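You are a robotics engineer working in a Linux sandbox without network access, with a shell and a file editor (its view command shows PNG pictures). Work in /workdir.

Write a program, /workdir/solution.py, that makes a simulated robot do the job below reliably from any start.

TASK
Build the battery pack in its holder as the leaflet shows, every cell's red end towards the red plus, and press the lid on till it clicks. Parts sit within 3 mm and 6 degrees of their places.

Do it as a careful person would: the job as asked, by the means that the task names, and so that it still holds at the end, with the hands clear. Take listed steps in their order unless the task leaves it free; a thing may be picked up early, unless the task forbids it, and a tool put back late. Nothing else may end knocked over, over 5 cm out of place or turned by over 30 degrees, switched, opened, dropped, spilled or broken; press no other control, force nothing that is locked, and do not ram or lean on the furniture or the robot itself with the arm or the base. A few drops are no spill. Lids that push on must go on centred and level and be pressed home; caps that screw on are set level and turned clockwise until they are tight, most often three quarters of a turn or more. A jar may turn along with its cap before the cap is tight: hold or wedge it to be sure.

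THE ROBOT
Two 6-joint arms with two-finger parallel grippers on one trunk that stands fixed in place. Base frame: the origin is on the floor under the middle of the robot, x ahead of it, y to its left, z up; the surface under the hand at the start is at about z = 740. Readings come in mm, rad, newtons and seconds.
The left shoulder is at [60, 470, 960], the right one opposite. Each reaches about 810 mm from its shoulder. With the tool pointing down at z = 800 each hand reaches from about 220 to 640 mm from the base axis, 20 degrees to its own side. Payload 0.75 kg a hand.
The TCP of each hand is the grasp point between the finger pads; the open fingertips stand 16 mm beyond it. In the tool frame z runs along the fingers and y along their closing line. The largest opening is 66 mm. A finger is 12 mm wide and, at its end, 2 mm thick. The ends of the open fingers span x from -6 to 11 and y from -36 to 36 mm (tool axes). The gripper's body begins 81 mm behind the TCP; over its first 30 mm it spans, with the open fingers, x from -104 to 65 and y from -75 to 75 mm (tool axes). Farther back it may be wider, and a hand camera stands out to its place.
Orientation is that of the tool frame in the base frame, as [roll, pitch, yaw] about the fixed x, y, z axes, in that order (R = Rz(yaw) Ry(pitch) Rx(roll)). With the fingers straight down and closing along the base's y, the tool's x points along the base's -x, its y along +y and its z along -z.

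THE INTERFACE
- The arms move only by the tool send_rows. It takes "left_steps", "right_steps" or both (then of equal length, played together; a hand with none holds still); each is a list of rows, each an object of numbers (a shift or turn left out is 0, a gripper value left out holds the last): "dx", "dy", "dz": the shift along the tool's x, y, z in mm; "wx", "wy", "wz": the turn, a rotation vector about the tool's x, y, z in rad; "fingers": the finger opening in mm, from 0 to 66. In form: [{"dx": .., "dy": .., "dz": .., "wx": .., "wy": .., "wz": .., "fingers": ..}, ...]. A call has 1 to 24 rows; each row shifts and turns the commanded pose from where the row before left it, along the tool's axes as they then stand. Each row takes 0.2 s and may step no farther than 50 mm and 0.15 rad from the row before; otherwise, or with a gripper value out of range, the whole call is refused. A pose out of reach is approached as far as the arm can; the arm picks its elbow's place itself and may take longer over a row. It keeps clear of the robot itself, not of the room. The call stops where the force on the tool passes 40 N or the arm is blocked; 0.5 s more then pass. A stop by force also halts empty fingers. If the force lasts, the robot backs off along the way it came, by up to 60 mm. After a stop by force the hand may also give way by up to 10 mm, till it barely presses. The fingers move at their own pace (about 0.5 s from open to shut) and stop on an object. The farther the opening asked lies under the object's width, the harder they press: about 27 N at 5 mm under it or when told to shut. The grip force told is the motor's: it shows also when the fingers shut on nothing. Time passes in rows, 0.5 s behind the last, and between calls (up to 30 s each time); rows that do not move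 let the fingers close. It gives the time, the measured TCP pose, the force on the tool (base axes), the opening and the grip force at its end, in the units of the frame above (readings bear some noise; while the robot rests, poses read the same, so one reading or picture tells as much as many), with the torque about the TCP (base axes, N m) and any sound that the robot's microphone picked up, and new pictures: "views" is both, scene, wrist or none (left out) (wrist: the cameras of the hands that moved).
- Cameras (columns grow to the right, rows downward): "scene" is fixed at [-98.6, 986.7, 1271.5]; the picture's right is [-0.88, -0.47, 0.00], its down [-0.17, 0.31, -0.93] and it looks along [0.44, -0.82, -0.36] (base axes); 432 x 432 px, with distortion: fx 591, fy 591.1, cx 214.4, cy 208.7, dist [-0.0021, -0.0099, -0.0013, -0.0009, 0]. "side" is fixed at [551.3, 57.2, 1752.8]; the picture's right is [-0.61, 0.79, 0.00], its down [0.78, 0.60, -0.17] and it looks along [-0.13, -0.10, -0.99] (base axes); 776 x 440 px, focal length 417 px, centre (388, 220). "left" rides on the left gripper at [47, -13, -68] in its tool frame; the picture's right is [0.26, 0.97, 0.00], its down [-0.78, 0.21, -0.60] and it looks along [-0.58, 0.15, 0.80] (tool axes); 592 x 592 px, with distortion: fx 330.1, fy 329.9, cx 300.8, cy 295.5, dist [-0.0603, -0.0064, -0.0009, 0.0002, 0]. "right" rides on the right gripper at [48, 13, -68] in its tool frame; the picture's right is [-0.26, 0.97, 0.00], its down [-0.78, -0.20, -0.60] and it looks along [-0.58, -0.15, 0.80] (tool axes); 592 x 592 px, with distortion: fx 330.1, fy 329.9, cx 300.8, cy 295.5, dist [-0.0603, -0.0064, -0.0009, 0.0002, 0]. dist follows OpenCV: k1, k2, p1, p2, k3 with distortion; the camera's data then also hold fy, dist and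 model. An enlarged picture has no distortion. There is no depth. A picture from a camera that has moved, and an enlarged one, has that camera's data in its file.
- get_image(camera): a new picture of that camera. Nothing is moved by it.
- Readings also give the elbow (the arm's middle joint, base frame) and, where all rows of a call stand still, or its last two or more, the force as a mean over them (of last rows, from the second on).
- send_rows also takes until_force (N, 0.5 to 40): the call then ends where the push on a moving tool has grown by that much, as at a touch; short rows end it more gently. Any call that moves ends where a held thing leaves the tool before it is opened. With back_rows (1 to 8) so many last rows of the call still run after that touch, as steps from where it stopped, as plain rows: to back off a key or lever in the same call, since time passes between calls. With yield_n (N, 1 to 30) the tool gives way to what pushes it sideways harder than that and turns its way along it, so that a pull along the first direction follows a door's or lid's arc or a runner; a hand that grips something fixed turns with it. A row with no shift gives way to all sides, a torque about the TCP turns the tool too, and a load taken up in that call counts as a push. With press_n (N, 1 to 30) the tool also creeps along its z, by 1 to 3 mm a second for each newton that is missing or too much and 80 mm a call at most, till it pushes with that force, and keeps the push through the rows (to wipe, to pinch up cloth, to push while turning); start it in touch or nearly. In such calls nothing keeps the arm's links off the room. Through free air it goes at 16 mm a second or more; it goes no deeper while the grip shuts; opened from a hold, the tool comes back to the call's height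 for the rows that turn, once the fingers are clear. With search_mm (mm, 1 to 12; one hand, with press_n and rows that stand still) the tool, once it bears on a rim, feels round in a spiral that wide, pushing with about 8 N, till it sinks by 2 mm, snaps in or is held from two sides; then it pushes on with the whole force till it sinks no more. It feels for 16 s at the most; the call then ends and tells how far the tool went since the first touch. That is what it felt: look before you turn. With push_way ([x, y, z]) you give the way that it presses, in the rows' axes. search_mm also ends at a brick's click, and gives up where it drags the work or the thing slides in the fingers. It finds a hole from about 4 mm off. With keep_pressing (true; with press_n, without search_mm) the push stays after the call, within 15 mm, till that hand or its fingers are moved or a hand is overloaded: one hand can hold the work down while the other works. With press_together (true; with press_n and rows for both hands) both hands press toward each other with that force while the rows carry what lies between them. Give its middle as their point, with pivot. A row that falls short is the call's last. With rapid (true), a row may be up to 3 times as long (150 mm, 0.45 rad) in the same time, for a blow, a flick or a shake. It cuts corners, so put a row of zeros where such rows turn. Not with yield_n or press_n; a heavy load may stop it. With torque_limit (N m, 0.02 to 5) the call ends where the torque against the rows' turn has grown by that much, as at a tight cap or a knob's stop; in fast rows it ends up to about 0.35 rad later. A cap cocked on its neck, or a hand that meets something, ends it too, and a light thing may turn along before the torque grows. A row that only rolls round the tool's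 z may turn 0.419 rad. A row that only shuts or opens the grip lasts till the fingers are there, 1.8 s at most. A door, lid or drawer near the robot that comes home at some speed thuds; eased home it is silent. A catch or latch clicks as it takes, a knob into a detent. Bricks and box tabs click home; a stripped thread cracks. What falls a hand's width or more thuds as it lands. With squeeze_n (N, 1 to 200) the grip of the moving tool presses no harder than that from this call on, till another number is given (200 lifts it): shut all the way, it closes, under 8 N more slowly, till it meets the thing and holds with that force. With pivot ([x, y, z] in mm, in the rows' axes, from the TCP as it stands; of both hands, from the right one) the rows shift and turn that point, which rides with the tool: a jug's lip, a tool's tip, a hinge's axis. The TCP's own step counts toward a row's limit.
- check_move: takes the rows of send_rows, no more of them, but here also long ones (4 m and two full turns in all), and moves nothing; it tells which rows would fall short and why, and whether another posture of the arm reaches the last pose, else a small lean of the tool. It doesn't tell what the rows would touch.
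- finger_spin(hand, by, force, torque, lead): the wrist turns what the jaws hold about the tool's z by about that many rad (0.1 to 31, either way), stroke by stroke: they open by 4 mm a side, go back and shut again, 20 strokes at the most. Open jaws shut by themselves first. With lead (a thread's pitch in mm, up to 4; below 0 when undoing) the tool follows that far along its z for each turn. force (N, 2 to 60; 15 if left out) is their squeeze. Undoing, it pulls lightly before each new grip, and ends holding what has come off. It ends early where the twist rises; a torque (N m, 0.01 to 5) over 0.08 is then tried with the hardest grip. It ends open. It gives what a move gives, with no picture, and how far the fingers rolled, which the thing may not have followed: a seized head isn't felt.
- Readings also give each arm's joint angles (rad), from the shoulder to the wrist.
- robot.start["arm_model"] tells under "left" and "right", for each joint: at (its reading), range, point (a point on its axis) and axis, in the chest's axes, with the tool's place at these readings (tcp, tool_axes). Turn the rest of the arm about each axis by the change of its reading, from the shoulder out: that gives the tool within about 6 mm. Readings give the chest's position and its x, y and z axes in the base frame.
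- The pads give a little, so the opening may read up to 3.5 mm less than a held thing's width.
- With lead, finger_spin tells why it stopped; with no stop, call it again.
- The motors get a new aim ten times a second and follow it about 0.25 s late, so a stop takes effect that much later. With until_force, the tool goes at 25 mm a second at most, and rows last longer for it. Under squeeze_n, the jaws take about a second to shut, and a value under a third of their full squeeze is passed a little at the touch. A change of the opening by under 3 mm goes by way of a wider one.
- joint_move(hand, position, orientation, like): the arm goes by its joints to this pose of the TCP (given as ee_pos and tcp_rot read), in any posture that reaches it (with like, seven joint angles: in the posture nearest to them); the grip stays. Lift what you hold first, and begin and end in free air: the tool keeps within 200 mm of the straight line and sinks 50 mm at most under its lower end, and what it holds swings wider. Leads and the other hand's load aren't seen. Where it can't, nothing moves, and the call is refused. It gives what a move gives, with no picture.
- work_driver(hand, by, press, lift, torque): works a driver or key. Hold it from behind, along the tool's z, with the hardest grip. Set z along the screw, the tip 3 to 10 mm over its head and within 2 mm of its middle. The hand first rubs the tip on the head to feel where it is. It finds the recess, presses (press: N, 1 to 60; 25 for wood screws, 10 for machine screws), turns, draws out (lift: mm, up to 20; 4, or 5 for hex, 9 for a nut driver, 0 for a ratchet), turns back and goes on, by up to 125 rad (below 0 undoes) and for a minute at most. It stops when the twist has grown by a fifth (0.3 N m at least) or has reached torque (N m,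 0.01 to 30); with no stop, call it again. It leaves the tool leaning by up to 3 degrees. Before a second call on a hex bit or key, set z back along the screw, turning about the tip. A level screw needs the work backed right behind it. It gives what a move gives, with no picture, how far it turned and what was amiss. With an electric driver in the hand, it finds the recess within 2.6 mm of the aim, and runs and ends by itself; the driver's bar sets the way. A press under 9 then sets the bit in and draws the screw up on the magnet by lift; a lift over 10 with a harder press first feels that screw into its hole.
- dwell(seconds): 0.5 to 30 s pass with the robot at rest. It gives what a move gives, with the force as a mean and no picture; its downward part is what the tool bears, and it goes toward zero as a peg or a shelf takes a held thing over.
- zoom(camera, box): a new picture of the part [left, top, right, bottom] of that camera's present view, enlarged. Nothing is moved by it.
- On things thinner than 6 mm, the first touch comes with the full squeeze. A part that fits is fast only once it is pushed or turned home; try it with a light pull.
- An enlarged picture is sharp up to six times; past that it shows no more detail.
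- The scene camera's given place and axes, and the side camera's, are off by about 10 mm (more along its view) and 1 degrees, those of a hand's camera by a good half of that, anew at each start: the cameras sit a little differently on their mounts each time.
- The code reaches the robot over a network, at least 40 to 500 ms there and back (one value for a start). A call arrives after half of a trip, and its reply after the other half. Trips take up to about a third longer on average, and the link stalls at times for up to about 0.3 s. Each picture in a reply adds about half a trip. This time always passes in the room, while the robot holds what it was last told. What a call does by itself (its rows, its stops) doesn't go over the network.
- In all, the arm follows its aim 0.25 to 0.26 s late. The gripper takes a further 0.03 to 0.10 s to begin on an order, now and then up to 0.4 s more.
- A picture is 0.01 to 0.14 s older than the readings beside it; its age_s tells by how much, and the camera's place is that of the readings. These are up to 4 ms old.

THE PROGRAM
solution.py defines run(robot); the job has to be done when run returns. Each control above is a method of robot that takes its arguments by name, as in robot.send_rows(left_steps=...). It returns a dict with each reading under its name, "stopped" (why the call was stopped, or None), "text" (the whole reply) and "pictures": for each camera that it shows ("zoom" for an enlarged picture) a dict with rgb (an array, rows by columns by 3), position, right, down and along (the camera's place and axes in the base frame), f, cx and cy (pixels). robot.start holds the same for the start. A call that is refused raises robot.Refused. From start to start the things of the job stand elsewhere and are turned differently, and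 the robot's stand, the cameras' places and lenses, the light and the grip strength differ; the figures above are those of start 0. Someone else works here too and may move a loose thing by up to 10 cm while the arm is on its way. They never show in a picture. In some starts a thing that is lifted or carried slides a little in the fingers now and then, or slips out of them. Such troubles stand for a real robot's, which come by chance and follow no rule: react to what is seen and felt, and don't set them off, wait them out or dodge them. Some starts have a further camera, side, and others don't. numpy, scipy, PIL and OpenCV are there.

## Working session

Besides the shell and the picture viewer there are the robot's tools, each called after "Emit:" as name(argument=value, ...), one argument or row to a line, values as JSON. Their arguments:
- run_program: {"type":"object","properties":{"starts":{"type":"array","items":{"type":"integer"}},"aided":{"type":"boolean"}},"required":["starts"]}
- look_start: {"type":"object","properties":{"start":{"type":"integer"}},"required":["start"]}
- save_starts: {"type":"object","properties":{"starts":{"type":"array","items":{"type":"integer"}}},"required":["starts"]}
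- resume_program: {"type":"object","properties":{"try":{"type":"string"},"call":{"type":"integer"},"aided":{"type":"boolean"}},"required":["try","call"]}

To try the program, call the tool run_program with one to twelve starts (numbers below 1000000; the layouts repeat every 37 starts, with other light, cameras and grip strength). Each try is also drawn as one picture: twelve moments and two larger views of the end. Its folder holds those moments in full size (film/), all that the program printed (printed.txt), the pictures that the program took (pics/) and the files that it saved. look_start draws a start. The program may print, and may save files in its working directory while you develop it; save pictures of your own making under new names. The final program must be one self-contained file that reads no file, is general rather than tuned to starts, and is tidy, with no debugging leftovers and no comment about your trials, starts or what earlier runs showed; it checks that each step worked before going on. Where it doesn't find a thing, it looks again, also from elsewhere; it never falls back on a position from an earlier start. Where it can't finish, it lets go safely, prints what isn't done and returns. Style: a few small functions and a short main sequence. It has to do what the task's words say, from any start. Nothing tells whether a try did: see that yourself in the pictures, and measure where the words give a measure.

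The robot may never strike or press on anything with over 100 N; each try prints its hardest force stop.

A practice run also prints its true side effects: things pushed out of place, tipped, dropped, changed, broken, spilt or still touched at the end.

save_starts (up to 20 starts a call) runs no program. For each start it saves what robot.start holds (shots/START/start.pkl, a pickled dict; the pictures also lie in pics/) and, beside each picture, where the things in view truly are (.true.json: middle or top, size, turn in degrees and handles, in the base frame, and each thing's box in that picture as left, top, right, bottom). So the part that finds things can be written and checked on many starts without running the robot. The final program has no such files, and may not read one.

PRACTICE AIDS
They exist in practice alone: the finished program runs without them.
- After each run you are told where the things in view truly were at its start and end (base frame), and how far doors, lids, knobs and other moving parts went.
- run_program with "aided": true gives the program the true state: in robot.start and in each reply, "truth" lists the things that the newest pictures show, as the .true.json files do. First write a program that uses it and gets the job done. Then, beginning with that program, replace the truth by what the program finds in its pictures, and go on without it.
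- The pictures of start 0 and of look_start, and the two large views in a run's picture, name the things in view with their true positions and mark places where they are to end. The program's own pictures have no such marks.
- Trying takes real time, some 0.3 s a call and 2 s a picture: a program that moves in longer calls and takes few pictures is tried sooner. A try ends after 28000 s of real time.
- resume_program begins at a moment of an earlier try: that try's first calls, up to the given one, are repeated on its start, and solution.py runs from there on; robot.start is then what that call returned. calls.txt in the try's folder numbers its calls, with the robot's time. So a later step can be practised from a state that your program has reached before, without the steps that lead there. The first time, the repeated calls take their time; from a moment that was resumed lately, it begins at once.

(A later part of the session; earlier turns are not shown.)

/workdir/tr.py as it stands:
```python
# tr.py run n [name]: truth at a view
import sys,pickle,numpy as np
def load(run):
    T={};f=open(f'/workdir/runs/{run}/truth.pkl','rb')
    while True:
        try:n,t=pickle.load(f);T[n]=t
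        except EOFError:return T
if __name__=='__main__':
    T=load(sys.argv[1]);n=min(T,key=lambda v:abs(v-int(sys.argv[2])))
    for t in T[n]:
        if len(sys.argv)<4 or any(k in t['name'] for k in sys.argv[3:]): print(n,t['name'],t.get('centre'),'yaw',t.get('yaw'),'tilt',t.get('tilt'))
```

```bash
cd /workdir && cat src/g_look.py src/h_plan.py
```

```text
# ---------------------------------------------------------------- looking

REST = {"shell": 0, "lid": 0, "board": 15, "plate": 15, "cell": 15, "connector": 9, "cutout": 8.5}
SURE = {"holder": .42, "shell": .45, "lid": .6, "plate": .8, "board": .6, "cell": .55, "connector": .7, "cutout": .8}
ANYWHERE = spread_of(30, 30, 0, 0, 0, 20)


class View:
    """What a hand's camera shows while its arm stands still."""

    def __init__(self, arm):
        data = arm.robot.get_image(camera=arm.name)["pictures"][arm.name]
        arm.stands_at(read_camera(data) @ inverse(arm.mount))
        self.arm, self.world, self.camera, self.picture = arm, arm.world, arm.camera, Picture(data)
        log_view(self)  # dev

    def seen(self, place):
        return inverse(self.camera.place()) @ place

    def covers(self, thing):
        others = [other for other in self.world.known() + [self.arm.tool] if other is not thing]
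        return [(other.shape, self.seen(other.place()), 1.0) for other in others]

    def match(self, thing, slack=0.0):
        spread = self.world.errors.doubt(self.camera, thing) + slack
        return Sighting(self.picture, thing.shape, self.seen(thing.place()), spread, self.covers(thing))

    def track(self, thing, least, slack=None, margin=.05):
        """Refines the place of a thing, which may have shifted by a slack; tells if it is there."""
        best = self.match(thing)
        if slack is not None:
            shifted = self.match(thing, slack)
            if shifted.support > max(least, best.support + margin):
                log("shifted", best.support, shifted.support)  # dev
                thing.loosen(slack)
                best = shifted
        log_sight(self, thing, best, best.support > least)  # dev
        if best.support > least:
            self.world.errors.learn(self.camera, thing, best)
        return best.support > least

    def guess(self, thing, place, spread):
        """A sighting near a pose that was read off this picture, so that only the camera's slant and distance are in doubt."""
        ray = inverse(self.seen(place))[:3, 3] / length(self.seen(place)[:3, 3])
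        unseen = block_diag(np.outer(ray, ray), 1, 1, 0) @ adjoint(inverse(place)) @ self.camera.motion()
        spread = spread + unseen @ self.world.errors.spread @ unseen.T
        return Sighting(self.picture, thing.shape, self.seen(place), spread, self.covers(thing))

    def variants(self, thing, sighting):
        """Sightings of a thing turned end for end, and of a long one slid along, beside a first one."""
        shape, covers, found = thing.shape, self.covers(thing), [sighting]
        long = shape.patch[0]
        if long > 100 and sighting.support > .3:
            spread = spread_of(long / 25, 1, 1, .3, .3, 1)
            slid = [Sighting(self.picture, shape, sighting.place @ pose(x=share * long), spread, covers)
                    for share in (-.3, -.2, -.1, .1, .2, .3)]
            found = [max(found + slid, key=lambda each: each.support * min(each.amount, .8 * sighting.amount))]
        if shape.marks:
            turned = found[0].place @ pose(yaw=np.pi)
            found.append(Sighting(self.picture, shape, turned, spread_of(2, 1.5, 1, .5, .5, 1), covers))
        return found

    def candidates(self, thing, centre, reach, count, upright):
        """Sightings of things of one kind near a point, the best first."""
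        shape, found = thing.shape, []
        rough = upright + spread_of(3 + shape.patch[0] / 25, 2 + shape.patch[0] / 50, 0, 0, 0, 2 + 130 / shape.patch[0])
        for hit in patches(self.picture, self.camera.place(), shape.patch, centre, reach, self.covers(thing), count):
            hit = hit @ pose(yaw=np.pi * (np.cos(heading(hit) - heading(thing.place())) < 0))
            tries = [self.guess(thing, hit @ pose(yaw=turn), rough) for turn in (0, np.pi)[:1 + bool(shape.marks)]]
            tries += self.variants(thing, max(tries, key=lambda sighting: sighting.support))
            for sighting in tries:
                sighting.way = right_way_round(self.picture, shape, sighting.place) if shape.marks else 1
            found.append(max(tries, key=lambda sighting: sighting.support + .3 * sighting.way))
        return sorted(found, key=lambda sighting: -sighting.support)

    def moved(self, thing):
        """Whether a loose thing shows better somewhere else close by than about where it was."""
        place = thing.place()
        found = self.candidates(thing, place[:3, 3], 25, 1, spread_of(0, 0, .7, .5, .5, 0))
        return any(length(between(self.seen(place), each.place)[:2]) > 6
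                   and each.support > max(SURE[thing.kind], self.match(thing, MOVED).support + .05) for each in found)

    def find(self, kind, centre, reach=270):
        """Gives a place to each unknown thing of a kind that this picture shows."""
        wanted = [thing for thing in self.world.things if thing.kind == kind and not thing.known]
        unsure = any(thing.lost for thing in wanted) and REST[kind] == 15
        upright = spread_of(0, 0, 4 if unsure else .7, .5, .5, 0)
        middle = np.r_[centre[:2], TABLE + REST[kind] - 4 * unsure]
        for sighting in self.candidates(wanted[0], middle, reach, len(wanted) + 2, upright) if wanted else []:
            place = self.camera.place() @ sighting.place
            plain = sighting.support > SURE[kind] and sighting.way > .3
            plain = plain and self.world.vacant(place, 15 if kind == "plate" else 5)
            log_sight(self, wanted[0] if wanted else kind, sighting, plain)  # dev
            if wanted and plain:
                thing = wanted.pop(0)
                thing.put(None, pose(*place[:2, 3], middle[2], heading(place)), ANYWHERE + upright)
                self.world.errors.learn(self.camera, thing, sighting)
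                thing.known = True
                if kind in ("connector", "cutout", "cell") and not thing.lost:
                    self.world.bare.append(thing.place()[:3, 3])


VIEW_TURNS = np.array([spin(2, yaw * DEG) @ spin(0, roll * DEG) @ spin(1, pitch * DEG) @ DOWN[:3, :3]
                       for yaw in range(0, 360, 20) for roll in (-30, -15, 0, 15, 30)
                       for pitch in (-30, -15, 0, 15, 30, 45)])


def viewpoints(arm, point, distance):
    """Tool poses that have a point above the fingers in the picture, with a cost for each."""
    ray = arm.mount[:3, :3] @ (0, -.37, .93)
    tools = rigid(VIEW_TURNS, point - VIEW_TURNS @ (arm.mount[:3, 3] + distance * ray))
    cost = arm.strain(tools) + 8 * (1 + (VIEW_TURNS @ ray)[:, 2])
    cost[arm.world.headroom(carry(tools, arm.points())).min(1) < 50] = np.inf
    return tools, cost


def look_from(arm, tool):
    """The view from a pose; None where the arm does not get there."""
    try:
        arm.world.use(arm).travel(tool)
    except Setback:
        return None
    return View(arm)


def look_at(world, point, distance, arms):
    """Takes the arm that has the easiest view of a point there."""
    choices = []
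    for arm in arms:
        tools, cost = viewpoints(arm, point, distance)
        cost += .3 * length(arm.solve(tools) - arm.joints.read) + .5 * arm.parked
        choices.append((cost.min(), arm, tools[cost.argmin()]))
    cost, arm, tool = min(choices, key=lambda choice: choice[0])
    return look_from(arm, tool) if cost < np.inf else None


def meet_fingers(arm):
    """Sightings of the fingers' outlines at two openings, which tell where the camera sits; or none."""
    pictures = []
    for opening in (42, 66):
        arm.fingers(opening)
        pictures.append((View(arm).picture, arm.tool.shape))
    spread = adjoint(arm.mount) @ spread_of(2, 2, 3, .4, .4, .4) @ adjoint(arm.mount).T
    fits = []
    for shift in itertools.product(range(-9, 10, 6), range(-9, 10, 6), range(-14, 15, 7)):
        first = Sighting(*pictures[1], inverse(arm.mount @ pose(*shift)), spread, [])
        fits.append((first, Sighting(*pictures[0], first.place, spread / 50, [])))
    best = max(fits, key=lambda pair: pair[0].support + pair[1].support)
    log("fingers", [g.support for g in best], between(arm.mount, inverse(best[0].place)) / [1, 1, 1, DEG, DEG, DEG])  # dev
    return best if best[0].support + best[1].support > 1.4 else ()


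class Calibration:
    """Sightings of the fingers and of the holder, to which the arms' errors are fitted all at once."""

    def __init__(self, world):
        self.world, self.errors, self.spread, self.notes = world, world.errors, world.errors.spread.copy(), []

    def fit(self):
        """Gives how far each sighting then lies from what is believed."""
        now = [arm.joints.read for arm in self.world.arms]
        for _ in range(4):
            back = -np.concatenate([frame.strayed() for frame in self.errors.frames])
            change, spread, misses = back.copy(), self.spread.copy(), []
            for arm, arm.joints.read, thing, sighting in self.notes:
                slot = arm.tool.slot
                change[slot], spread[slot], spread[:, slot], spread[slot, slot] = back[slot], 0, 0, PLAY
                change, spread = self.errors.weigh(change, spread, arm.camera, thing, sighting)
                believed = inverse(arm.camera.place()) @ thing.place()
                misses.append(length(between(sighting.place, believed)[:3]) * (thing is self.world.holder))
            self.errors.adjust(change)
        self.errors.spread = spread
        for arm, arm.joints.read in zip(self.world.arms, now):
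            pass
        return np.array(misses)

    def add(self, arm, thing, sighting):
        """Takes a sighting in, and drops those that are faint beside it or do not fit the rest."""
        self.notes.append((arm, arm.joints.read, thing, sighting))
        best = max(note[3].support for note in self.notes if note[:3:2] == (arm, thing))
        self.notes = [note for note in self.notes if note[:3:2] != (arm, thing) or note[3].support > .77 * best]
        misses = self.fit()
        log("misses", misses)  # dev
        if self.count(arm) > 3 and misses.max() > 2:
            del self.notes[misses.argmax()]
            self.fit()

    def count(self, arm):
        return sum(note[:3:2] == (arm, self.world.holder) for note in self.notes)

    def see_holder(self, view, centre, reach):
        holder = self.world.holder
        found = [each for each in view.candidates(holder, centre, reach, 2, spread_of(0, 0, .3, .1, .1, 0))
                 if each.way > 0 or holder.known and each.place[:3, 0] @ view.seen(holder.place())[:3, 0] > .9]
        if holder.known:
            found.append(view.match(holder, spread_of(8, 8, 4, 1, 1, 1.5)))
        for sighting in sorted(found, key=lambda sighting: -sighting.support)[:1]:
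            log_sight(view, holder, sighting, sighting.support > SURE["holder"])  # dev
            if sighting.support > SURE["holder"]:
                self.add(view.arm, holder, sighting)
                holder.known = True

    def meet(self, arm):
        """Finds fingers and holder with an arm whose errors are not known yet."""
        fingers = ()
        for shift in ((0, 0), (0, 80), (0, -80), (60, 0), (-60, 0), (50, 120), (50, -120)):
            centre = self.world.holder.place()[:3, 3] + (*shift, 0)
            view = look_at(self.world, centre, 330, [arm])
            if view and not fingers:
                fingers = meet_fingers(arm)
                for sighting in fingers:
                    self.add(arm, arm.tool, sighting)
                view = View(arm)
            if view and fingers:
                self.see_holder(view, centre, 200)
            if self.count(arm):
                return
        raise Trouble("the holder was not found")

    def learn(self, arm):
        """Looks at the holder from many sides."""
        self.meet(arm)
        visited = [arm.joints.read]
        for distance in 2 * (300, 260, 230, 280, 220, 250):
            centre = self.world.holder.place()[:3, 3]
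            tools, cost = viewpoints(arm, centre, distance)
            apart = length((arm.solve(tools)[:, None] - visited) * (1, 1, 1, 1, 1.5, .5)).min(1)
            if view := look_from(arm, tools[(cost - 2.5 * apart.clip(None, .6 * len(visited))).argmin()]):
                self.see_holder(view, centre, 70)
            visited.append(arm.joints.read)
            if self.count(arm) == 7:
                return
        if self.count(arm) < 5:
            raise Trouble("the arms could not be calibrated")


SPOTS = ((-140, 0), (-30, 250), (-190, 250), (170, 240), (90, 40), (110, 380), (-110, 370), (260, 290),
         (-20, -270), (-130, -270), (60, -270), (-170, 120), (60, 150), (-170, -130))


def survey(world, kinds):
    """Looks where things were last, and then all over the table, till those of these kinds are known."""
    spots = [(*thing.place()[:2, 3], TABLE) for thing in world.things if thing.kind in kinds and thing.lost]
    usual = [world.holder.place()[:3, 3] + (*spot, 0) for spot in SPOTS]
    for spot, distance in [(np.array(spot), 260) for spot in spots] + [(spot, far) for far in (320, 250) for spot in usual]:
        missing = [kind for kind in kinds if any(thing.kind == kind and not thing.known for thing in world.things)]
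        if not missing:
            return
        view = look_at(world, spot, distance, world.arms)
        for kind in missing if view else []:
            if world.shell.known or kind == "shell":
                view.find(kind, spot)

# ---------------------------------------------------------------- planning

class Grips:
    """Ways to hold a kind of part, as tool poses in its axes with a cost for each.

    The fingers close across a width about the line y = middle, or crosswise to
    that, and reach down to one of some heights, up to a shift along the part.
    The hand may lean by the pitch of a grip, and may roll about a pivot height:
    the part then turns with the pads, and is let go at such an end pose about its seat.
    """

    def __init__(self, kind, width, lows, shift, roll, pivot, middle=0.0, crosswise=False):
        self.width, self.middle, self.spare = width, middle, 4 if kind == "cell" else 9
        self.axes = pose(y=middle, yaw=90 * DEG * crosswise)
        long, high = SHAPES[kind].high[int(crosswise)], SHAPES[kind].high[2]
        ways = []
        for face, pitch, share, low in itertools.product((0, 180), range(-49, 57, 7), np.linspace(-1, 1, 5), lows):
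            tool = pose(share * shift, 0, low + 5.1 * abs(np.sin(pitch * DEG)), pitch=pitch * DEG) @ DOWN @ pose(*-TIP)
            end = carry(inverse(tool), np.array([-long, 0, high]))
            unseen = end[0] > 47 + .05 * (end[2] + 68) or end[0] < 14
            cost = (pitch - 10) ** 2 / 800 + share ** 2 + unseen + 3 * crosswise
            ways.append((self.axes @ pose(yaw=face * DEG) @ tool, cost, high - low))
        self.poses, self.costs, overlaps = map(np.array, zip(*ways))
        shares = np.array([0, -.5, .5, -1, 1])
        rises = width / 2 * abs(np.sin(shares * roll * DEG)) * (kind != "cell")
        self.rolls = np.array([self.axes @ pose(z=pivot + rise, roll=share * roll * DEG) @ pose(z=-pivot)
                               for share, rise in zip(shares, rises)]) @ inverse(self.axes)
        self.risks = 3 * shares ** 2 + 3 * (5 + 2 * rises - overlaps[:, None]).clip(0) ** 2
        turns = (0, np.pi) if kind in ("connector", "cutout") else (0,)
        drops = (5, 7, 9) if kind == "cell" else (0,)
        rolls = list(zip(self.rolls, shares))[:1 if kind in ("shell", "lid") else None]
        ends = [(pose(z=drop, yaw=turn) @ roll, 3 * share ** 2 + .4 * (drop - drops[0]))
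                for roll, share in rolls for turn in turns for drop in drops]
        self.ends, self.end_costs = map(np.array, zip(*ends))

    def spread(self, spread):
        """A spread about the pads' plane, in the part's axes."""
        return adjoint(self.axes) @ spread @ adjoint(self.axes).T


GRIPS = {"shell": [Grips("shell", 24.5, [4.5], 20, 8, 8, middle=-LANE / 2)],
         "plate": [Grips("plate", 2, [2.3], 18, 6, -5)],
         "board": [Grips("board", 3, [1.3], 42, 8, -5)],
         "connector": [Grips("connector", 18, [2.3, -1, -4], 6, 20, -6), Grips("connector", 30, [-4], 2, 12, -6, crosswise=True)],
         "cutout": [Grips("cutout", 10, [2.3, -.7, -3.5], 2, 20, -6), Grips("cutout", 20, [-3.5], 0, 16, -6, crosswise=True)],
         "cell": [Grips("cell", 18.2, [-3.8], 16, 16, 0)],
         "lid": [Grips("lid", 13.8, [19], 50, 12, 22)]}
RELAY = 5.0
Way = collections.namedtuple("Way", "cost taking thing arm grips grip direct")


def ease(arm, places, grips, opening, ignored):
    """The cost of holding a part at each of some places with each of some grips."""
    tools = places[:, None] @ grips
    costs = arm.strain(tools) + .2 * arm.strain(raised(tools, 35))
    reached = costs < np.inf
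    points = carry(tools[reached], hand_points(opening))
    things, table = arm.world.clearance(points, ignored), arm.world.headroom(points)
    fingers = np.minimum(things, table)[:, :FINGER_POINTS]
    body = np.minimum(things - 8, table - 18)[:, FINGER_POINTS:] / 2
    gaps = np.minimum(fingers.min(1), body.min(1))
    costs[reached] += np.where(gaps > -3, 3 * (1 - gaps).clip(0) ** 2, np.inf)
    for failed in arm.failures:
        apart = length(carry(tools, BULK) - carry(failed, BULK)).max(-1)
        costs += 6 * np.exp(-(apart / 45) ** 2)
    return costs


def stopovers(world, loose):
    """Poses in front of the holder where one of some like parts can be put down, and a cost for each."""
    shape, front = loose[0].shape, world.holder.place()[0, 3]
    places = np.array([pose(front - back, y, TABLE - shape.low[2], yaw * DEG) for back in (110, 135, 160)
                       for y in range(-75, 76, 25) for yaw in range(0, 360, 20)])
    line = carry(places, np.linspace((shape.low[0], 0, 0), (shape.high[0], 0, 0), 7))
    gaps = [other.distance(line) for other in world.known() if [other] != loose]
    gaps += [length((line - stand)[..., :2]) - 45 for stand in world.stands] + [250 - (front - line[..., 0])]
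    room = np.min(gaps, (0, 2)) - shape.high[1]
    return places, ((28 - room) / 8).clip(0) ** 2


def plan(world, loose, seat, relay):
    """The best way to bring one of some like parts to a seat, and the stopovers with the cost of going on from each."""
    stops, crowding = stopovers(world, loose)
    holds, setting, resting, ways = list(itertools.product(world.arms, GRIPS[loose[0].kind])), {}, {}, []
    for arm, grips in holds:
        ending = ease(arm, seat @ grips.ends, grips.poses, grips.width + grips.spare, loose).T + grips.end_costs
        setting[arm, grips] = ending.min(1)
        resting[arm, grips] = ease(arm, stops, grips.poses, grips.width + 10, loose) + grips.costs
    onward = crowding + np.min([(resting[hold] + setting[hold]).min(1) for hold in holds], 0)
    for (arm, grips), thing in itertools.product(holds, loose):
        taking = ease(arm, thing.place() @ grips.rolls, grips.poses, grips.width + 8, [thing]).T + grips.risks
        by_table = relay + (resting[arm, grips].T + onward).min(1)
        for direct, rest in ((True, setting[arm, grips] + grips.costs), (False, by_table)):
            total = taking + rest[:, None]
            grip, roll = np.unravel_index(total.argmin(), total.shape)
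            ways.append(Way(total.min(), taking[grip, roll], thing, arm, grips, grips.rolls[roll] @ grips.poses[grip], direct))
    return min(ways, key=lambda way: way.cost), (stops, onward)
```

```bash
cd /workdir && cat src/i_hands.py src/j_main.py m3.py devlog.py sub.py
```

```text
# ---------------------------------------------------------------- taking and putting

MOVED = spread_of(5, 4, .7, .5, .5, 4)
JOLTED = spread_of(1.5, 1.5, 1, 3, 3, 2)
ASKEW = spread_of(3, 3, 4, 8, 8, 5)
SLID = spread_of(3, .3, 3, 1, 5, .5)
BUMPED = spread_of(2.5, 2.5, 1.5, .7, .5, .7)
DEPTH = {"shell": 6.1, "plate": 10, "board": 8, "connector": 10, "cutout": 8, "cell": 18, "lid": 5.5}
TRIES = 6, 9
OFFSETS = ((0, 0), (0, 0), (1, 0), (-1, 0), (0, .9), (0, -.9))


def hover(arm, thing, grip):
    """Brings the open hand over its grip on a part, and sees exactly where that part is."""
    before = thing.place()
    arm.world.use(arm).travel(raised(before @ grip, 35))
    arm.fingers(66)
    thing.loosen(spread_of(.7, .7, .5, .1, .1, .5))
    view = View(arm)
    if view.moved(thing) or not view.track(thing, .75 * SURE[thing.kind], MOVED):
        thing.lose()
        raise Setback(f"the {thing.kind} is no longer where it was")
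    if length(between(before, thing.place()) * (1, 1, 1, 0, 0, 60)) > 10:
        raise Setback(f"the {thing.kind} has moved")


def reach(arm, goal, opening):
    """Lets the fingers down to a pose."""
    arm.fingers(opening)
    arm.glide(raised(goal, 9))
    arm.square(arm.tool, raised(goal, 9), DEG)
    arm.approach(arm.tool, raised(goal, 2.5), 1.5)
    arm.approach(arm.tool, goal, 1.5)
    miss = (arm.tool.place() - goal)[:3, 3]
    log("reach", miss)  # dev
    if arm.reply["stopped"] or miss[2] > 2.5 or length(miss[:2]) > 4:
        raise Setback("the fingers did not get down")


def take(way):
    """Looks at a part from close by, grips it and lifts it."""
    thing, arm, grips, grip = way.thing, way.arm, way.grips, way.grip
    hover(arm, thing, grip)
    goal = thing.place() @ grip
    try:
        reach(arm, goal, grips.width + 10)
        if thing.parent is None and thing.place()[2, 3] > TABLE + 12:
            arm.world.stands.append(thing.place()[:3, 3])
        arm.grasp(thing, grips)
        arm.lift(34)
        watch(arm)
    except Setback:
        arm.failures.append(goal)
        raise


def see_pack(view):
    """Refines where the holder, the shell and what is in it are."""
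    world = view.world
    world.shell.loosen(spread_of(.2, .2, 0, 0, 0, .05))
    for thing in world.known():
        if thing.seated or thing is world.holder:
            large = thing in (world.shell, world.holder)
            if not large or view.match(thing).amount > 25:
                view.track(thing, .35, BUMPED if thing is world.shell else None, .1)


def watch(arm):
    """Checks that the part is still in the hand, and refines where it and the pack are."""
    arm.check_hold()
    view = View(arm)
    see_pack(view)
    arm.held.loosen(arm.grips.spread(SLID) / 200)
    view.track(arm.held, .4, arm.grips.spread(SLID), .12)


def release(arm, base, rest, opening):
    """Lets go, and tells whether the part then is at a pose on a base."""
    thing, arm.held = arm.held, None
    arm.fingers(opening)
    thing.put(base, rest, JOLTED / 4)
    arm.lift(34)
    arm.fingers(66)
    view, least = View(arm), .7 * SURE[thing.kind]
    see_pack(view)
    if not view.track(thing, least, JOLTED):
        view = look_at(arm.world, thing.place()[:3, 3], 170, [arm]) or view
        see_pack(view)
        if not view.track(thing, least, ASKEW):
            thing.lose()
            return False
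    miss = between(rest, thing.local)
    log("rest", thing.kind, thing.known, miss / [1, 1, 1, DEG, DEG, DEG])  # dev
    return length(miss[:3]) < 2.5 and length(miss[4:]) < 5 * DEG


def easiest(arm, places, costs):
    """Which of some poses the held part is best brought to; None if the hand reaches none."""
    thing, grips = arm.held, arm.grips
    costs = costs + ease(arm, places, inverse(thing.local)[None], grips.width + grips.spare, [thing])[:, 0]
    log("easiest", costs.min(), fmt(places[costs.argmin()]))  # dev
    return costs.argmin() if costs.min() < np.inf else None


def set_down(arm, places, costs):
    """Stands the held part on the table."""
    thing, holder = arm.held, arm.world.holder
    choice = easiest(arm, places, costs.clip(None, 100))
    if choice is None:
        raise Trouble(f"there is no place for the {thing.kind}")
    place = places[choice]
    arm.travel(raised(place, 22) @ inverse(thing.local))
    watch(arm)
    arm.glide(raised(place, 9) @ inverse(thing.local))
    arm.square(thing, raised(place, 9), .6 * DEG)
    place = pose(*(thing.place() - place)[:2, 3]) @ place
    arm.approach(thing, raised(place, 1.5), np.inf)
    arm.shift(thing, raised(thing.place(), place[2, 3] - thing.place()[2, 3] - .2), free=False)
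    log("table", between(place, thing.place()) / [1, 1, 1, DEG, DEG, DEG])  # dev
    release(arm, holder, inverse(holder.place()) @ pose(*(thing.place() - place)[:2, 3]) @ place,
            arm.grips.width + 9 if thing.kind == "shell" else 66)


def enter(arm, rim, depth):
    """Lines the held part up over the rim of its opening and lets it down; tells whether it went in."""
    thing = arm.held
    arm.square(thing, raised(rim, 11), .4 / thing.shape.high[0])
    arm.approach(thing, raised(rim, 4.5), 1.5)
    aside = arm.approach(thing, raised(rim, 1.8), .6)
    log("above", between(rim, thing.place()) / [1, 1, 1, DEG, DEG, DEG])  # dev
    if aside > 1 or arm.reply["stopped"]:
        return False
    arm.shift(thing, raised(rim, -4), free=False)
    for _ in range(2):
        inside = rim[2, 3] - thing.place()[2, 3]
        if 1.5 < inside < depth - 1.7:
            arm.shift(thing, raised(thing.place(), max(inside - depth + .7, -5)), free=False)
    log("down", depth, between(rim, thing.place()) / [1, 1, 1, DEG, DEG, DEG])  # dev
    return rim[2, 3] - thing.place()[2, 3] > depth / 2


def insert(arm, base, seat):
    """Puts the held part into its seat on a base; gives the pose that it will rest in, or None."""
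    thing = arm.held
    choice = easiest(arm, base.place() @ seat @ arm.grips.ends, arm.grips.end_costs)
    if choice is None:
        return None
    end = arm.grips.ends[choice]
    depth = DEPTH[thing.kind] - end[2, 3] * (thing.kind == "cell")

    def rim(offset=(0, 0)):
        return raised(base.place() @ seat @ pose(*offset) @ end, depth)

    arm.travel(pose(x=-70 * (thing.kind == "lid"), z=22) @ rim() @ inverse(thing.local))
    watch(arm)
    for offset in OFFSETS:
        arm.glide(*(raised(rim(offset), height) @ inverse(thing.local) for height in (20, 11)))
        watch(arm)
        if enter(arm, rim(offset), depth) and (thing.kind != "lid" or press(arm)):
            return seat @ pose(yaw=np.pi * (end[0, 0] < 0))
        arm.lift(20)
        arm.check_hold()
    arm.failures.append(rim() @ inverse(thing.local))
    return None


def press(arm):
    """Presses the held lid down, harder and harder, till it clicks."""
    down = (arm.tool.place()[:3, :3].T @ (0, 0, -1)).tolist()
    for force in (8, 14, 20, 25):
        arm.send(16 * [{"dz": 0}], press_n=force, push_way=down)
        log("press", force, fmt(inverse(arm.world.shell.place()) @ arm.held.place()), arm.reply[arm.name + "_force"], arm.reply[arm.name + "_moment"], 1e3 * (arm.joints.read - arm.aim), arm.opening)  # dev
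        if any(sound in arm.reply["text"] for sound in ("snap", "click")):
            return True
    return False


def draw_nearer(world, lid):
    """Hooks the bar of a lid that lies too far for a grip, and draws it towards the robot."""
    away, arm = pose(yaw=np.pi * (lid.place()[0, 1] < 0)), world.arms[int(lid.place()[1, 3] < 0)]
    hooks = away @ np.array([pose(x, across, LID_TOP + height + 5.1 * np.sin(lean * DEG), yaw * DEG, lean * DEG)
                             @ pose(yaw=face) @ DOWN @ pose(*-TIP)
                             for x in range(-50, 51, 25) for across, height in ((26, 2.5), (20, 2.5), (16, 4.5))
                             for yaw in range(-120, -59, 15) for lean in range(14, 50, 7) for face in (0, np.pi)])
    tips = carry(hooks, TIP[None])[:, 0]
    costs = ease(arm, lid.place()[None], hooks, 0, [])[0] + (tips[:, 0] / 40) ** 2 - .3 * abs(tips[:, 1])
    if costs.min() == np.inf:
        raise Trouble("the lid is out of reach")
    hook = hooks[costs.argmin()]
    log("HOOK", costs.min(), fmt(lid.place()), fmt(hook @ DOWN), tips[costs.argmin()])  # dev
    hover(arm, lid, hook)
    reach(arm, lid.place() @ hook, 0)
    back, start = -(lid.place() @ away)[:3, 1], arm.tool.place()
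    arm.glide(pose(*50 * back) @ start, pose(*44 * back) @ raised(start, 5), free=False)
    arm.lift(34)
    arm.fingers(66)
    lid.put(None, pose(*38 * back) @ lid.place(), 0)
    lid.lose()


def bring(way, base, seat, stops):
    """Carries a part to its seat, or else to a stopover; tells whether it is seated."""
    take(way)
    rest = insert(way.arm, base, seat) if way.direct else None
    if rest is None:
        set_down(way.arm, *stops)
        return False
    return release(way.arm, base, rest, way.grips.width + way.grips.spare)


def install(world, kind, base, seat):
    """Brings a part of a kind to its seat, by way of the table where one grip does not do."""
    relay = RELAY
    for arm in world.arms:
        arm.failures.clear()
    for _ in range(TRIES[kind == "lid"]):
        try:
            if world.busy.held:
                set_down(world.busy, *stopovers(world, [world.busy.held]))
            survey(world, [kind])
            loose = [thing for thing in world.known() if thing.kind == kind and not thing.seated]
            if not loose:
                raise Trouble(f"no {kind} was found")
            way, stops = plan(world, [thing for thing in loose if thing.parent] or loose, base.place() @ seat, relay)
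            log("PLAN", kind, way.cost, way.arm.name, "at", fmt(way.thing.place()), "grip", fmt(way.grip @ DOWN), "direct", way.direct)  # dev
            if kind == "lid" and (way.taking > 14 or way.cost == np.inf):
                draw_nearer(world, way.thing)
            elif way.cost == np.inf:
                raise Trouble(f"the {kind} is out of reach")
            elif bring(way, base, seat, stops):
                way.thing.seated = True
                return
            else:
                relay *= 3
        except Setback as setback:
            print("Trying again:", setback)
            log("SETBACK", setback)  # dev
            world.busy.lift(34)
            if not world.busy.held:
                world.busy.fingers(66)
    raise Trouble(f"a {kind} could not be put in")


def seats(world):
    """(kind, base, pose on that base) in the order of the leaflet."""
    shell = world.shell
    yield "shell", world.holder, pose(z=BASE)
    for bay in (-1.5, -.5, .5, 1.5):
        yield "plate", shell, pose(bay * (PITCH - .2), -LANE / 2, 11.5, 90 * DEG)
    yield "board", shell, pose(-40.2, 33.45, 11.5)
    yield "connector", shell, pose(46.3, 33.4, 11.5)
    yield "cutout", shell, pose(88.45, 33.4, 11)
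    for lane, bay in itertools.product((.5, -.5, -1.5), range(3)):
        tops = sorted(carry(thing.local, np.array([0, 0, 9]))[0] for thing in world.things if thing.kind == "plate")
        middle = np.clip((tops[bay] + tops[bay + 1]) / 2, (bay - 1) * PITCH - 1, (bay - 1) * PITCH + 1)
        yield "cell", shell, pose(middle, lane * LANE, 11.6)
    yield "lid", shell, pose(z=7)


# ---------------------------------------------------------------- the job

def build(world):
    calibration = Calibration(world)
    for arm in world.arms:
        calibration.learn(arm)
    survey(world, REST)
    for kind, base, seat in seats(world):
        install(world, kind, base, seat)


def finish(world):
    """Puts down what is still held, and takes the hands clear."""
    for arm in sorted(world.arms, key=lambda arm: arm is not world.busy):
        try:
            if arm.held:
                set_down(arm, *stopovers(world, [arm.held]))
            arm.park()
        except Trouble as trouble:
            print(f"The {arm.name} hand is not clear:", trouble)


def run(robot):
    world = World(robot)
    try:
        build(world)
    except (Trouble, robot.Refused) as trouble:
        print(f"Stopped, because {trouble}. Not put in:", ", ".join(thing.kind for thing in world.things[1:] if not thing.seated))
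    finish(world)
def run(robot):
    robot = Spy(robot); done = 0
    try:
        if RESUME:
            world = restore(robot, RESUME); done = sum(t.seated for t in world.things); Dev.calls = int(RESUME.split("ck")[-1][:-4])
        else:
            world = World(robot)
            calibration = Calibration(world)
            for arm in world.arms: calibration.learn(arm)
            survey(world, REST)
            checkpoint(world, "surveyed"); report(world)
        for k, (kind, base, local) in enumerate(seats(world)):
            if done <= k < UPTO:
                install(world, kind, base, local)
                checkpoint(world, kind)
    except Exception: print(traceback.format_exc()[-300:]); log(traceback.format_exc())
    try: finish(world)
    except Exception: log(traceback.format_exc())
    report(world); print("seated", sum(t.seated for t in world.things), "calls", Dev.calls)

# ---------------------------------------------------------------- dev only
import pickle, time, os, traceback, sys
np.set_printoptions(precision=2, suppress=True, linewidth=200)
class Dev: things = []; calls = 0; t = 0.0; out = None; truth = {}; views = []; t0 = time.time(); base = 0
def log(*a):
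    if Dev.out is None: Dev.out = open("log.txt", "a")
    print(f"[{Dev.calls}]", *[round(x, 2) if isinstance(x, float) else x for x in a], file=Dev.out, flush=True)
def fmt(P):
    r = Rotation.from_matrix(P[:3, :3]).as_euler("xyz") / DEG
    return "(%.1f %.1f %.1f | %.1f %.1f %.1f)" % (*P[:3, 3], *r)
def log_move(arm, start, goal, tag, way, moving, free, miss=""):
    r = arm.reply; I = lambda v: " ".join("%d" % round(1e3 * x) for x in v)
    log(" " + tag, arm.name[0], "t%.0f" % r["t"], "miss", I(arm.joints.read - goal), "| lag", I(arm.joints.read - arm.aim), "| F", np.round(r[arm.name + "_force"]), "step", I(goal - start), miss)
    with open("moves.pkl", "ab") as f:
        pickle.dump(dict(n=Dev.calls, arm=arm.name, tag=tag, way=way, moving=moving, free=free, start=start, goal=goal, read=arm.joints.read, aim=arm.aim, t=r["t"], F=r[arm.name + "_force"], M=r[arm.name + "_moment"], held=arm.held and arm.held.kind), f)
def log_view(view):
    view.n = Dev.calls
    cv2.imwrite(f"v{view.n}.png", Dev.last["rgb"][..., ::-1]); pickle.dump({k: v for k, v in Dev.last.items() if k != "rgb"}, open(f"v{view.n}.pkl", "wb"))
    log("view", view.arm.name, "tool", fmt(view.arm.tool.place()), "open", view.arm.opening)
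    with open("truth.pkl", "ab") as f: pickle.dump((view.n, Dev.things), f)
def log_sight(view, thing, g, ok):
    kind = thing if isinstance(thing, str) else getattr(thing, "kind", "hand")
    P = view.camera.place() @ g.place
    d = between(thing.place(), P) / [1, 1, 1, DEG, DEG, DEG] if getattr(thing, "known", kind == "hand") else ""
    log("  see" if ok else "  NOT", kind, "%.2f/%.0f" % (g.support, g.amount), "way %.1f" % getattr(g, "way", 9), fmt(P), d)
    if ok and getattr(thing, "parent", None) is view.arm.tool and view.arm.held is thing: log_truth(view, thing)
    L = []
    if hasattr(g, "strokes"):
        k = g.strokes; sh = k.slopes @ g.twist; t, w = k.pull(sh, .8)
        L = np.c_[k.middle + k.inward * sh[:, None], k.span, w].astype("f2")
    with open("sights.pkl", "ab") as f:
        pickle.dump(dict(n=view.n, arm=view.arm.name, kind=kind, ok=ok, lines=L, place=g.place, args=getattr(g, "args", None), camera=view.camera.place(), tool=view.seen(view.arm.tool.place()), opening=view.arm.opening, read=view.arm.joints.read), f)
NAMES = dict(shell="shell", plate="plate", board="board", connector="connector", cutout="cutout", cell="cell", lid="lid")
def true_of(thing):
    c = carry(thing.place(), np.array([0, 3.3, 6.3]) * (thing.kind == "shell") + (0, 0, 13.7 * (thing.kind == "lid")))
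    T = [t for t in Dev.things if NAMES[thing.kind] in t["name"].split() and "centre" in t and length(t["centre"] - c) < 20]
    if T:
        t = min(T, key=lambda t: length(t["centre"] - c)); return t["centre"] - c, t
def log_truth(view, thing):
    a = true_of(thing); b = true_of(view.world.shell)
    if a: log("  TRUE", thing.kind, "off", thing.place()[:3, :3].T @ a[0], "rel", thing.place()[:3, :3].T @ (a[0] - b[0]) if b else "-", "tilt", a[1].get("tilt"), "mine %.1f" % (np.arccos(min(1, thing.place()[2, 2])) / DEG), "yaw %.1f" % ((a[1]["yaw"] - heading(thing.place()) / DEG + 45) % 90 - 45))
_init = Sighting.__init__
def _sighting(self, picture, shape, place, spread, covers):
    names = {id(s): k for k, s in SHAPES.items()}
    self.args = (place, spread, [(names.get(id(s), "hand"), p.astype("f4"), m) for s, p, m in covers])
    _init(self, picture, shape, place, spread, covers)
Sighting.__init__ = _sighting
class Spy:
    def __init__(s, robot): s.__dict__.update(robot=robot, start=robot.start, Refused=robot.Refused)
    def __getattr__(s, name):
        def call(**kw):
            r = getattr(s.robot, name)(**kw); Dev.calls += 1
            if name == "get_image": Dev.last = r["pictures"][kw["camera"]]
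            extra = [l for l in r["text"].split("\n") if l and not l.startswith(("t:", "left_", "right_", "chest", "left joints", "right joints", "truth"))]
            if name == "send_rows" and ("press_n" in kw or r["stopped"]): extra = extra or ["-"]
            if extra and name != "get_image": log("TEXT", extra)
            if name == "get_image": Dev.things = r.get("truth", []) if isinstance(r.get("truth"), list) else r.get("truth", {}).get("things", [])
            return r
        return call
def checkpoint(world, tag):
    robots = [a.robot for a in world.arms]
    state = dict(spread=world.errors.spread, frames=[], arms=[], tag=tag, world={k: v for k, v in world.__dict__.items() if k not in ("errors", "things", "holder", "shell", "lid", "arms", "busy")})
    F = world.errors.frames
    for f in F:
        state["frames"].append({k: (F.index(v) if k == "parent" and v else v) for k, v in f.__dict__.items() if k not in ("errors", "shape", "slot")})
    for a in world.arms:
        state["arms"].append(dict(aim=a.aim, parked=a.parked, mount=a.mount, held=F.index(a.held) if a.held else None, failures=[]))
    pickle.dump(state, open(f"ck{Dev.calls}.pkl", "wb")); log("CHECKPOINT", tag, "real", round(time.time() - Dev.t0), "cpu", round(time.process_time()))
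def restore(robot, path):
    state = pickle.load(open(path, "rb")) if isinstance(path, str) else path
    for n in SIDES:
        if n not in robot.start["pictures"]: robot.start["pictures"][n] = dict(position=np.zeros(3), right=[1, 0, 0], down=[0, 1, 0], along=[0, 0, 1])
    world = World(robot); F = world.errors.frames; world.errors.spread = state["spread"]; world.__dict__.update(state["world"])
    for f, d in zip(F, state["frames"]):
        f.__dict__.update(d); f.parent = None if d["parent"] is None else F[d["parent"]]
    for a, d in zip(world.arms, state["arms"]):
        a.__dict__.update(d); a.held = None if d["held"] is None else F[d["held"]]
    return world
def report(world):
    for a in world.arms: log(a.name, "offset", (1e3 * a.joints.offset).round(), "sd", (1e3 * np.sqrt(np.diag(world.errors.spread)[a.joints.slot])).round(1), "mount", between(a.mount, a.camera.local) / [1, 1, 1, DEG, DEG, DEG], "sd", np.sqrt(np.diag(world.errors.spread)[a.camera.slot]) / [1, 1, 1, DEG, DEG, DEG])
    for t in world.things: log(t.kind, t.known, t.seated, fmt(t.place()), fmt(inverse(world.shell.place()) @ t.place()) if t.seated else "")
def sub(p,*pairs):
    p='/workdir/'+p; s=open(p).read()
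    for a,b in pairs:
        assert s.count(a)>=1,(p,a); s=s.replace(a,b)
    open(p,'w').write(s)
def block(p,start,end,new):
    p='/workdir/'+p; s=open(p).read(); i=s.index(start); j=s.index(end,i+1) if end else len(s)
    open(p,'w').write(s[:i]+new+s[j:])
```

```bash
cd /workdir && cat replay.py b2.py s1.py st.py lg.sh; ls; ls runs 2>/dev/null | tail -30
```

```text
# offline access to recorded views
import os; os.environ['OMP_NUM_THREADS']=os.environ['OPENBLAS_NUM_THREADS']='1'
from dev import *
import show,re,dev
class Rec:
    def __init__(s,run):
        s.run=run; s.views={}; s.S=show.sights(run)
        for l in open(f'/workdir/runs/{run}/log.txt'):
            m=re.match(r'\[(\d+)\] view (\w+) .* open ([\d.]+)',l)
            if m: s.views[int(m[1])]=(m[2],float(m[3]))
        s.start=pickle.load(open(f"/workdir/shots/{int(run.split('start')[1])%37}/start.pkl",'rb'))
    def data(s,n):
        d=pickle.load(open(f'/workdir/runs/{s.run}/v{n}.pkl','rb')); d['rgb']=cv2.imread(f'/workdir/runs/{s.run}/v{n}.png')[...,::-1].copy(); return d
    def get_image(s,camera): return {'pictures':{camera:s.data(s.n)}}
    def view(s,w,n):
        name,op=s.views[n]; arm=w.arms[name=='right']; s.n=n; arm.opening=op; arm.tool.shape=hand_shape(round(op,1)); return View(arm)
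    def kinds(s,n): return [(g['kind'],g['ok']) for g in s.S if g['n']==n]
# support of seated parts under a tight prior
from s1 import *
from tr import load
import collections
SEAT={'connector':pose(46.3,33.4,11.5),'cutout':pose(88.45,33.4,11),'board':pose(-40.2,33.45,11.5)}
TIGHT=spread_of(.9,.9,.3,1.5,.5,1.2)
def g1(run):
    r=Rec(run); out=[]; shell=None; T=load(run); cnt=collections.Counter(); pic=None
    for g in r.S:
        if g['kind']=='shell' and g['ok']: shell=g['camera']@g['place']
        if g['kind'] not in KINDS or g['args'] is None or shell is None: continue
        P=g['camera']@g['args'][0]; L=inverse(shell)@P
        if abs(L[2,3]-11.5)>3.5 or abs(L[0,3])>110 or abs(L[1,3])>45 or length(g['place'][:3,3])>210: continue
        if g['opening']<60 and length(g['args'][0][:3,3]-g['tool'][:3,3])<45: continue
        if cnt[g['kind']]>25: continue
        Q=shell@pose(*L[:2,3],11 if g['kind']=='cutout' else 11.5,heading(L))
        s=again(r,g,None,TIGHT,inverse(g['camera'])@Q)
        if s.amount<6: continue
        cnt[g['kind']]+=1
        t=[t for t in T[g['n']] if g['kind'] in t['name'] and length(t['centre']-Q[:3,3])<18]
        ray=(inverse(Q)@g['camera'])[:3,3]; 
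        if t: out.append((run[-2:],g['n'],g['kind'],t[0]['tilt']>10 and g['kind']!='cell',s.support,s.amount,np.degrees(np.arctan2(ray[:2],ray[2])),g['opening']))
    return out
KINDS=sys.argv[1:]
R=sum(Pool(2).map(g1,[os.path.basename(d) for d in sorted(glob.glob('runs/022_start*'))]),[])
pickle.dump(R,open('tmp/b2.pkl','wb'))
for kind in KINDS:
  for bad in(False,True):
    X=[x for x in R if x[2]==kind and x[3]==bad]
    if X: print(kind,bad,len(X),np.quantile([x[4] for x in X],(0,.02,.1,.25,.5,.75,.9,1)))
    if kind in('connector','cutout'):
        for x in sorted(X,key=lambda x:x[4]*(-1 if bad else 1))[:8]: print('    ',x[0],x[1],'%.2f/%.0f'%x[4:6],x[6].round(),x[7])
# re-run recorded sightings with present code
from replay import *
from multiprocessing import Pool
def again(r,g,pic=None,spread=None,place=None):
    p,s,cov=g['args']; pic=pic or Picture(r.data(g['n']))
    cov=[(SHAPES[k] if k!='hand' else hand_shape(round(g['opening'],1)),P.astype(float),m) for k,P,m in cov]
    return Sighting(pic,SHAPES[g['kind']],p if place is None else place,s if spread is None else spread,cov)
def f(run):
    r=Rec(run); out=[]; old={}
    for l in open(f'runs/{run}/log.txt'):
        m=re.match(r'\[(\d+)\]\s+(see|NOT) (\w+) ([\d.]+)/(\d+) way (\S+)',l)
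        if m: old.setdefault(int(m[1]),[]).append((m[3],float(m[4]),float(m[5]),float(m[6])))
    for n in sorted(old)[:70]:
        G=[g for g in r.S if g['n']==n]; pic=Picture(r.data(G[0]['n'])) if G else None
        for g,o in zip(G,old[n]):
            if g['kind']!=o[0] or o[2]<2 or g['kind']=='hand': continue
            s=again(r,g,pic); held=length(g['place'][:3,3]-g['tool'][:3,3])<60 and g['opening']<30
            out.append((run,n,g['kind'],g['ok'],o[3]!=9,held,o[1],s.support,s.amount,between(g['place'],s.place)))
    return out
if __name__=='__main__':
    R=sum(Pool(2).map(f,sys.argv[1:]),[]); pickle.dump(R,open('tmp/s1.pkl','wb'))
    for kind in SHAPES:
        for name,sel in (('find ok',lambda x:x[4] and x[3]),('find no',lambda x:x[4] and not x[3]),('held',lambda x:not x[4] and x[5]),('track',lambda x:not x[4] and not x[5] and x[8]>6)):
            X=[x for x in R if x[2]==kind and sel(x)]
            if X: print(kind,name,len(X),'old',np.quantile([x[6] for x in X],(0,.1,.5,.9,1)),'new',np.quantile([x[7] for x in X],(0,.1,.5,.9,1)),'moved>1mm',sum(length(x[9][:3])>1 for x in X))
# st.py RUN : one line of steps per start
import sys,glob,re
for d in sorted(glob.glob(f'runs/{sys.argv[1]}_start*'),key=lambda d:int(d.split('start')[1])):
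    out=[]
    for l in open(d+'/log.txt'):
        w=l.split()
        if len(w)<2 or not l.startswith('['):
            if 'Trouble:' in l or 'Error' in l: out.append(' !'+l.strip()[-60:])
            continue
        if w[1]=='PLAN': out.append(f" {w[0]}{w[2][:4]}{w[4][0].upper()}{'' if w[-1]=='True' else '>'}:")
        elif w[1]=='above': out.append('a')
        elif w[1]=='down':
            v=[float(x) for x in re.findall(r'-?[\d.]+(?:e-?\d+)?',l.split(']',1)[1])]; out[-1]='+' if -v[3]>v[0]/2 else 'x'
        elif w[1]=='LOST': out.append('L')
        elif w[1]=='HOOK': out.append('H')
        elif w[1]=='table': out.append('t')
        elif w[1]=='SETBACK': out.append('S')
        elif w[1]=='TEXT' and 'stopped in' in l: out.append('F')
        elif w[1]=='TEXT' and 'reach' in l: out.append('r')
        elif w[1]=='TEXT' and 'heard' in l: out.append('('+re.search(r"heard: ([^']*)",l)[1]+')')
    print(d.split('_')[-1],re.sub(r'(.)\1{3,}',lambda m:f'{m[1]}*{len(m[0])}',''.join(out))[:int(sys.argv[2]) if len(sys.argv)>2 else 900])
#!/bin/bash
# lg.sh run from to [pattern] : short log
awk -F'[][]' -v a=$2 -v b=$3 '$2>=a && $2<=b' /workdir/runs/$1/log.txt | grep -E "${4:-.}" | grep -vE "${5:-zzzz}" | sed 's/way 9.0 //; s/  */ /g' | cut -c1-${W:-150}
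a15.py
a16.py
a17.py
b1.py
b2.py
b3.py
ba.pkl
ba.py
ba2.py
ba3.py
ba3x.py
ba4.py
c1.py
c2.py
c3.py
c4.py
c5.py
c6.py
c7.py
c8.py
c9.py
cal1.py
cmp.py
crop.py
dev.py
devlog.py
e1.py
e2.py
ex.py
geo.pkl
geo.py
gfit.py
hist.py
ins.py
ins2.py
ins3.py
kin.py
lay.pkl
lay.py
lay2.py
lays.py
lfit.py
lg.sh
m1.py
m2.py
m3.py
m4.py
m5.py
m6.py
mk.sh
mock.py
mock2.py
mont.py
old
orth.py
pics
plant.py
replay.py
rs.py
runs
s1.py
sec.py
shots
show.py
slide.py
solution.py
src
src_v1
src_v2
src_v3
src_v4
st.py
start0
sub.py
t.py
t10.py
t11.py
t12.py
t13.py
t14.py
t15.py
t16.py
t2.py
t3.py
t4.py
t5.py
t6.py
t7.py
t8.py
t9.py
tmp
top.py
tp2.py
tplan.py
tr.py
tri.py
tsim.py
z.py
018_start0
018_start11
018_start33
018_start6
019_start0
019_start4
020_start0
020_start1
020_start11
020_start20
020_start28
020_start33
020_start4
020_start6
021_start11
021_start25
021_start32
021_start6
022_start39
022_start40
022_start42
022_start44
022_start46
022_start49
022_start51
022_start56
022_start59
022_start62
022_start67
022_start69
```

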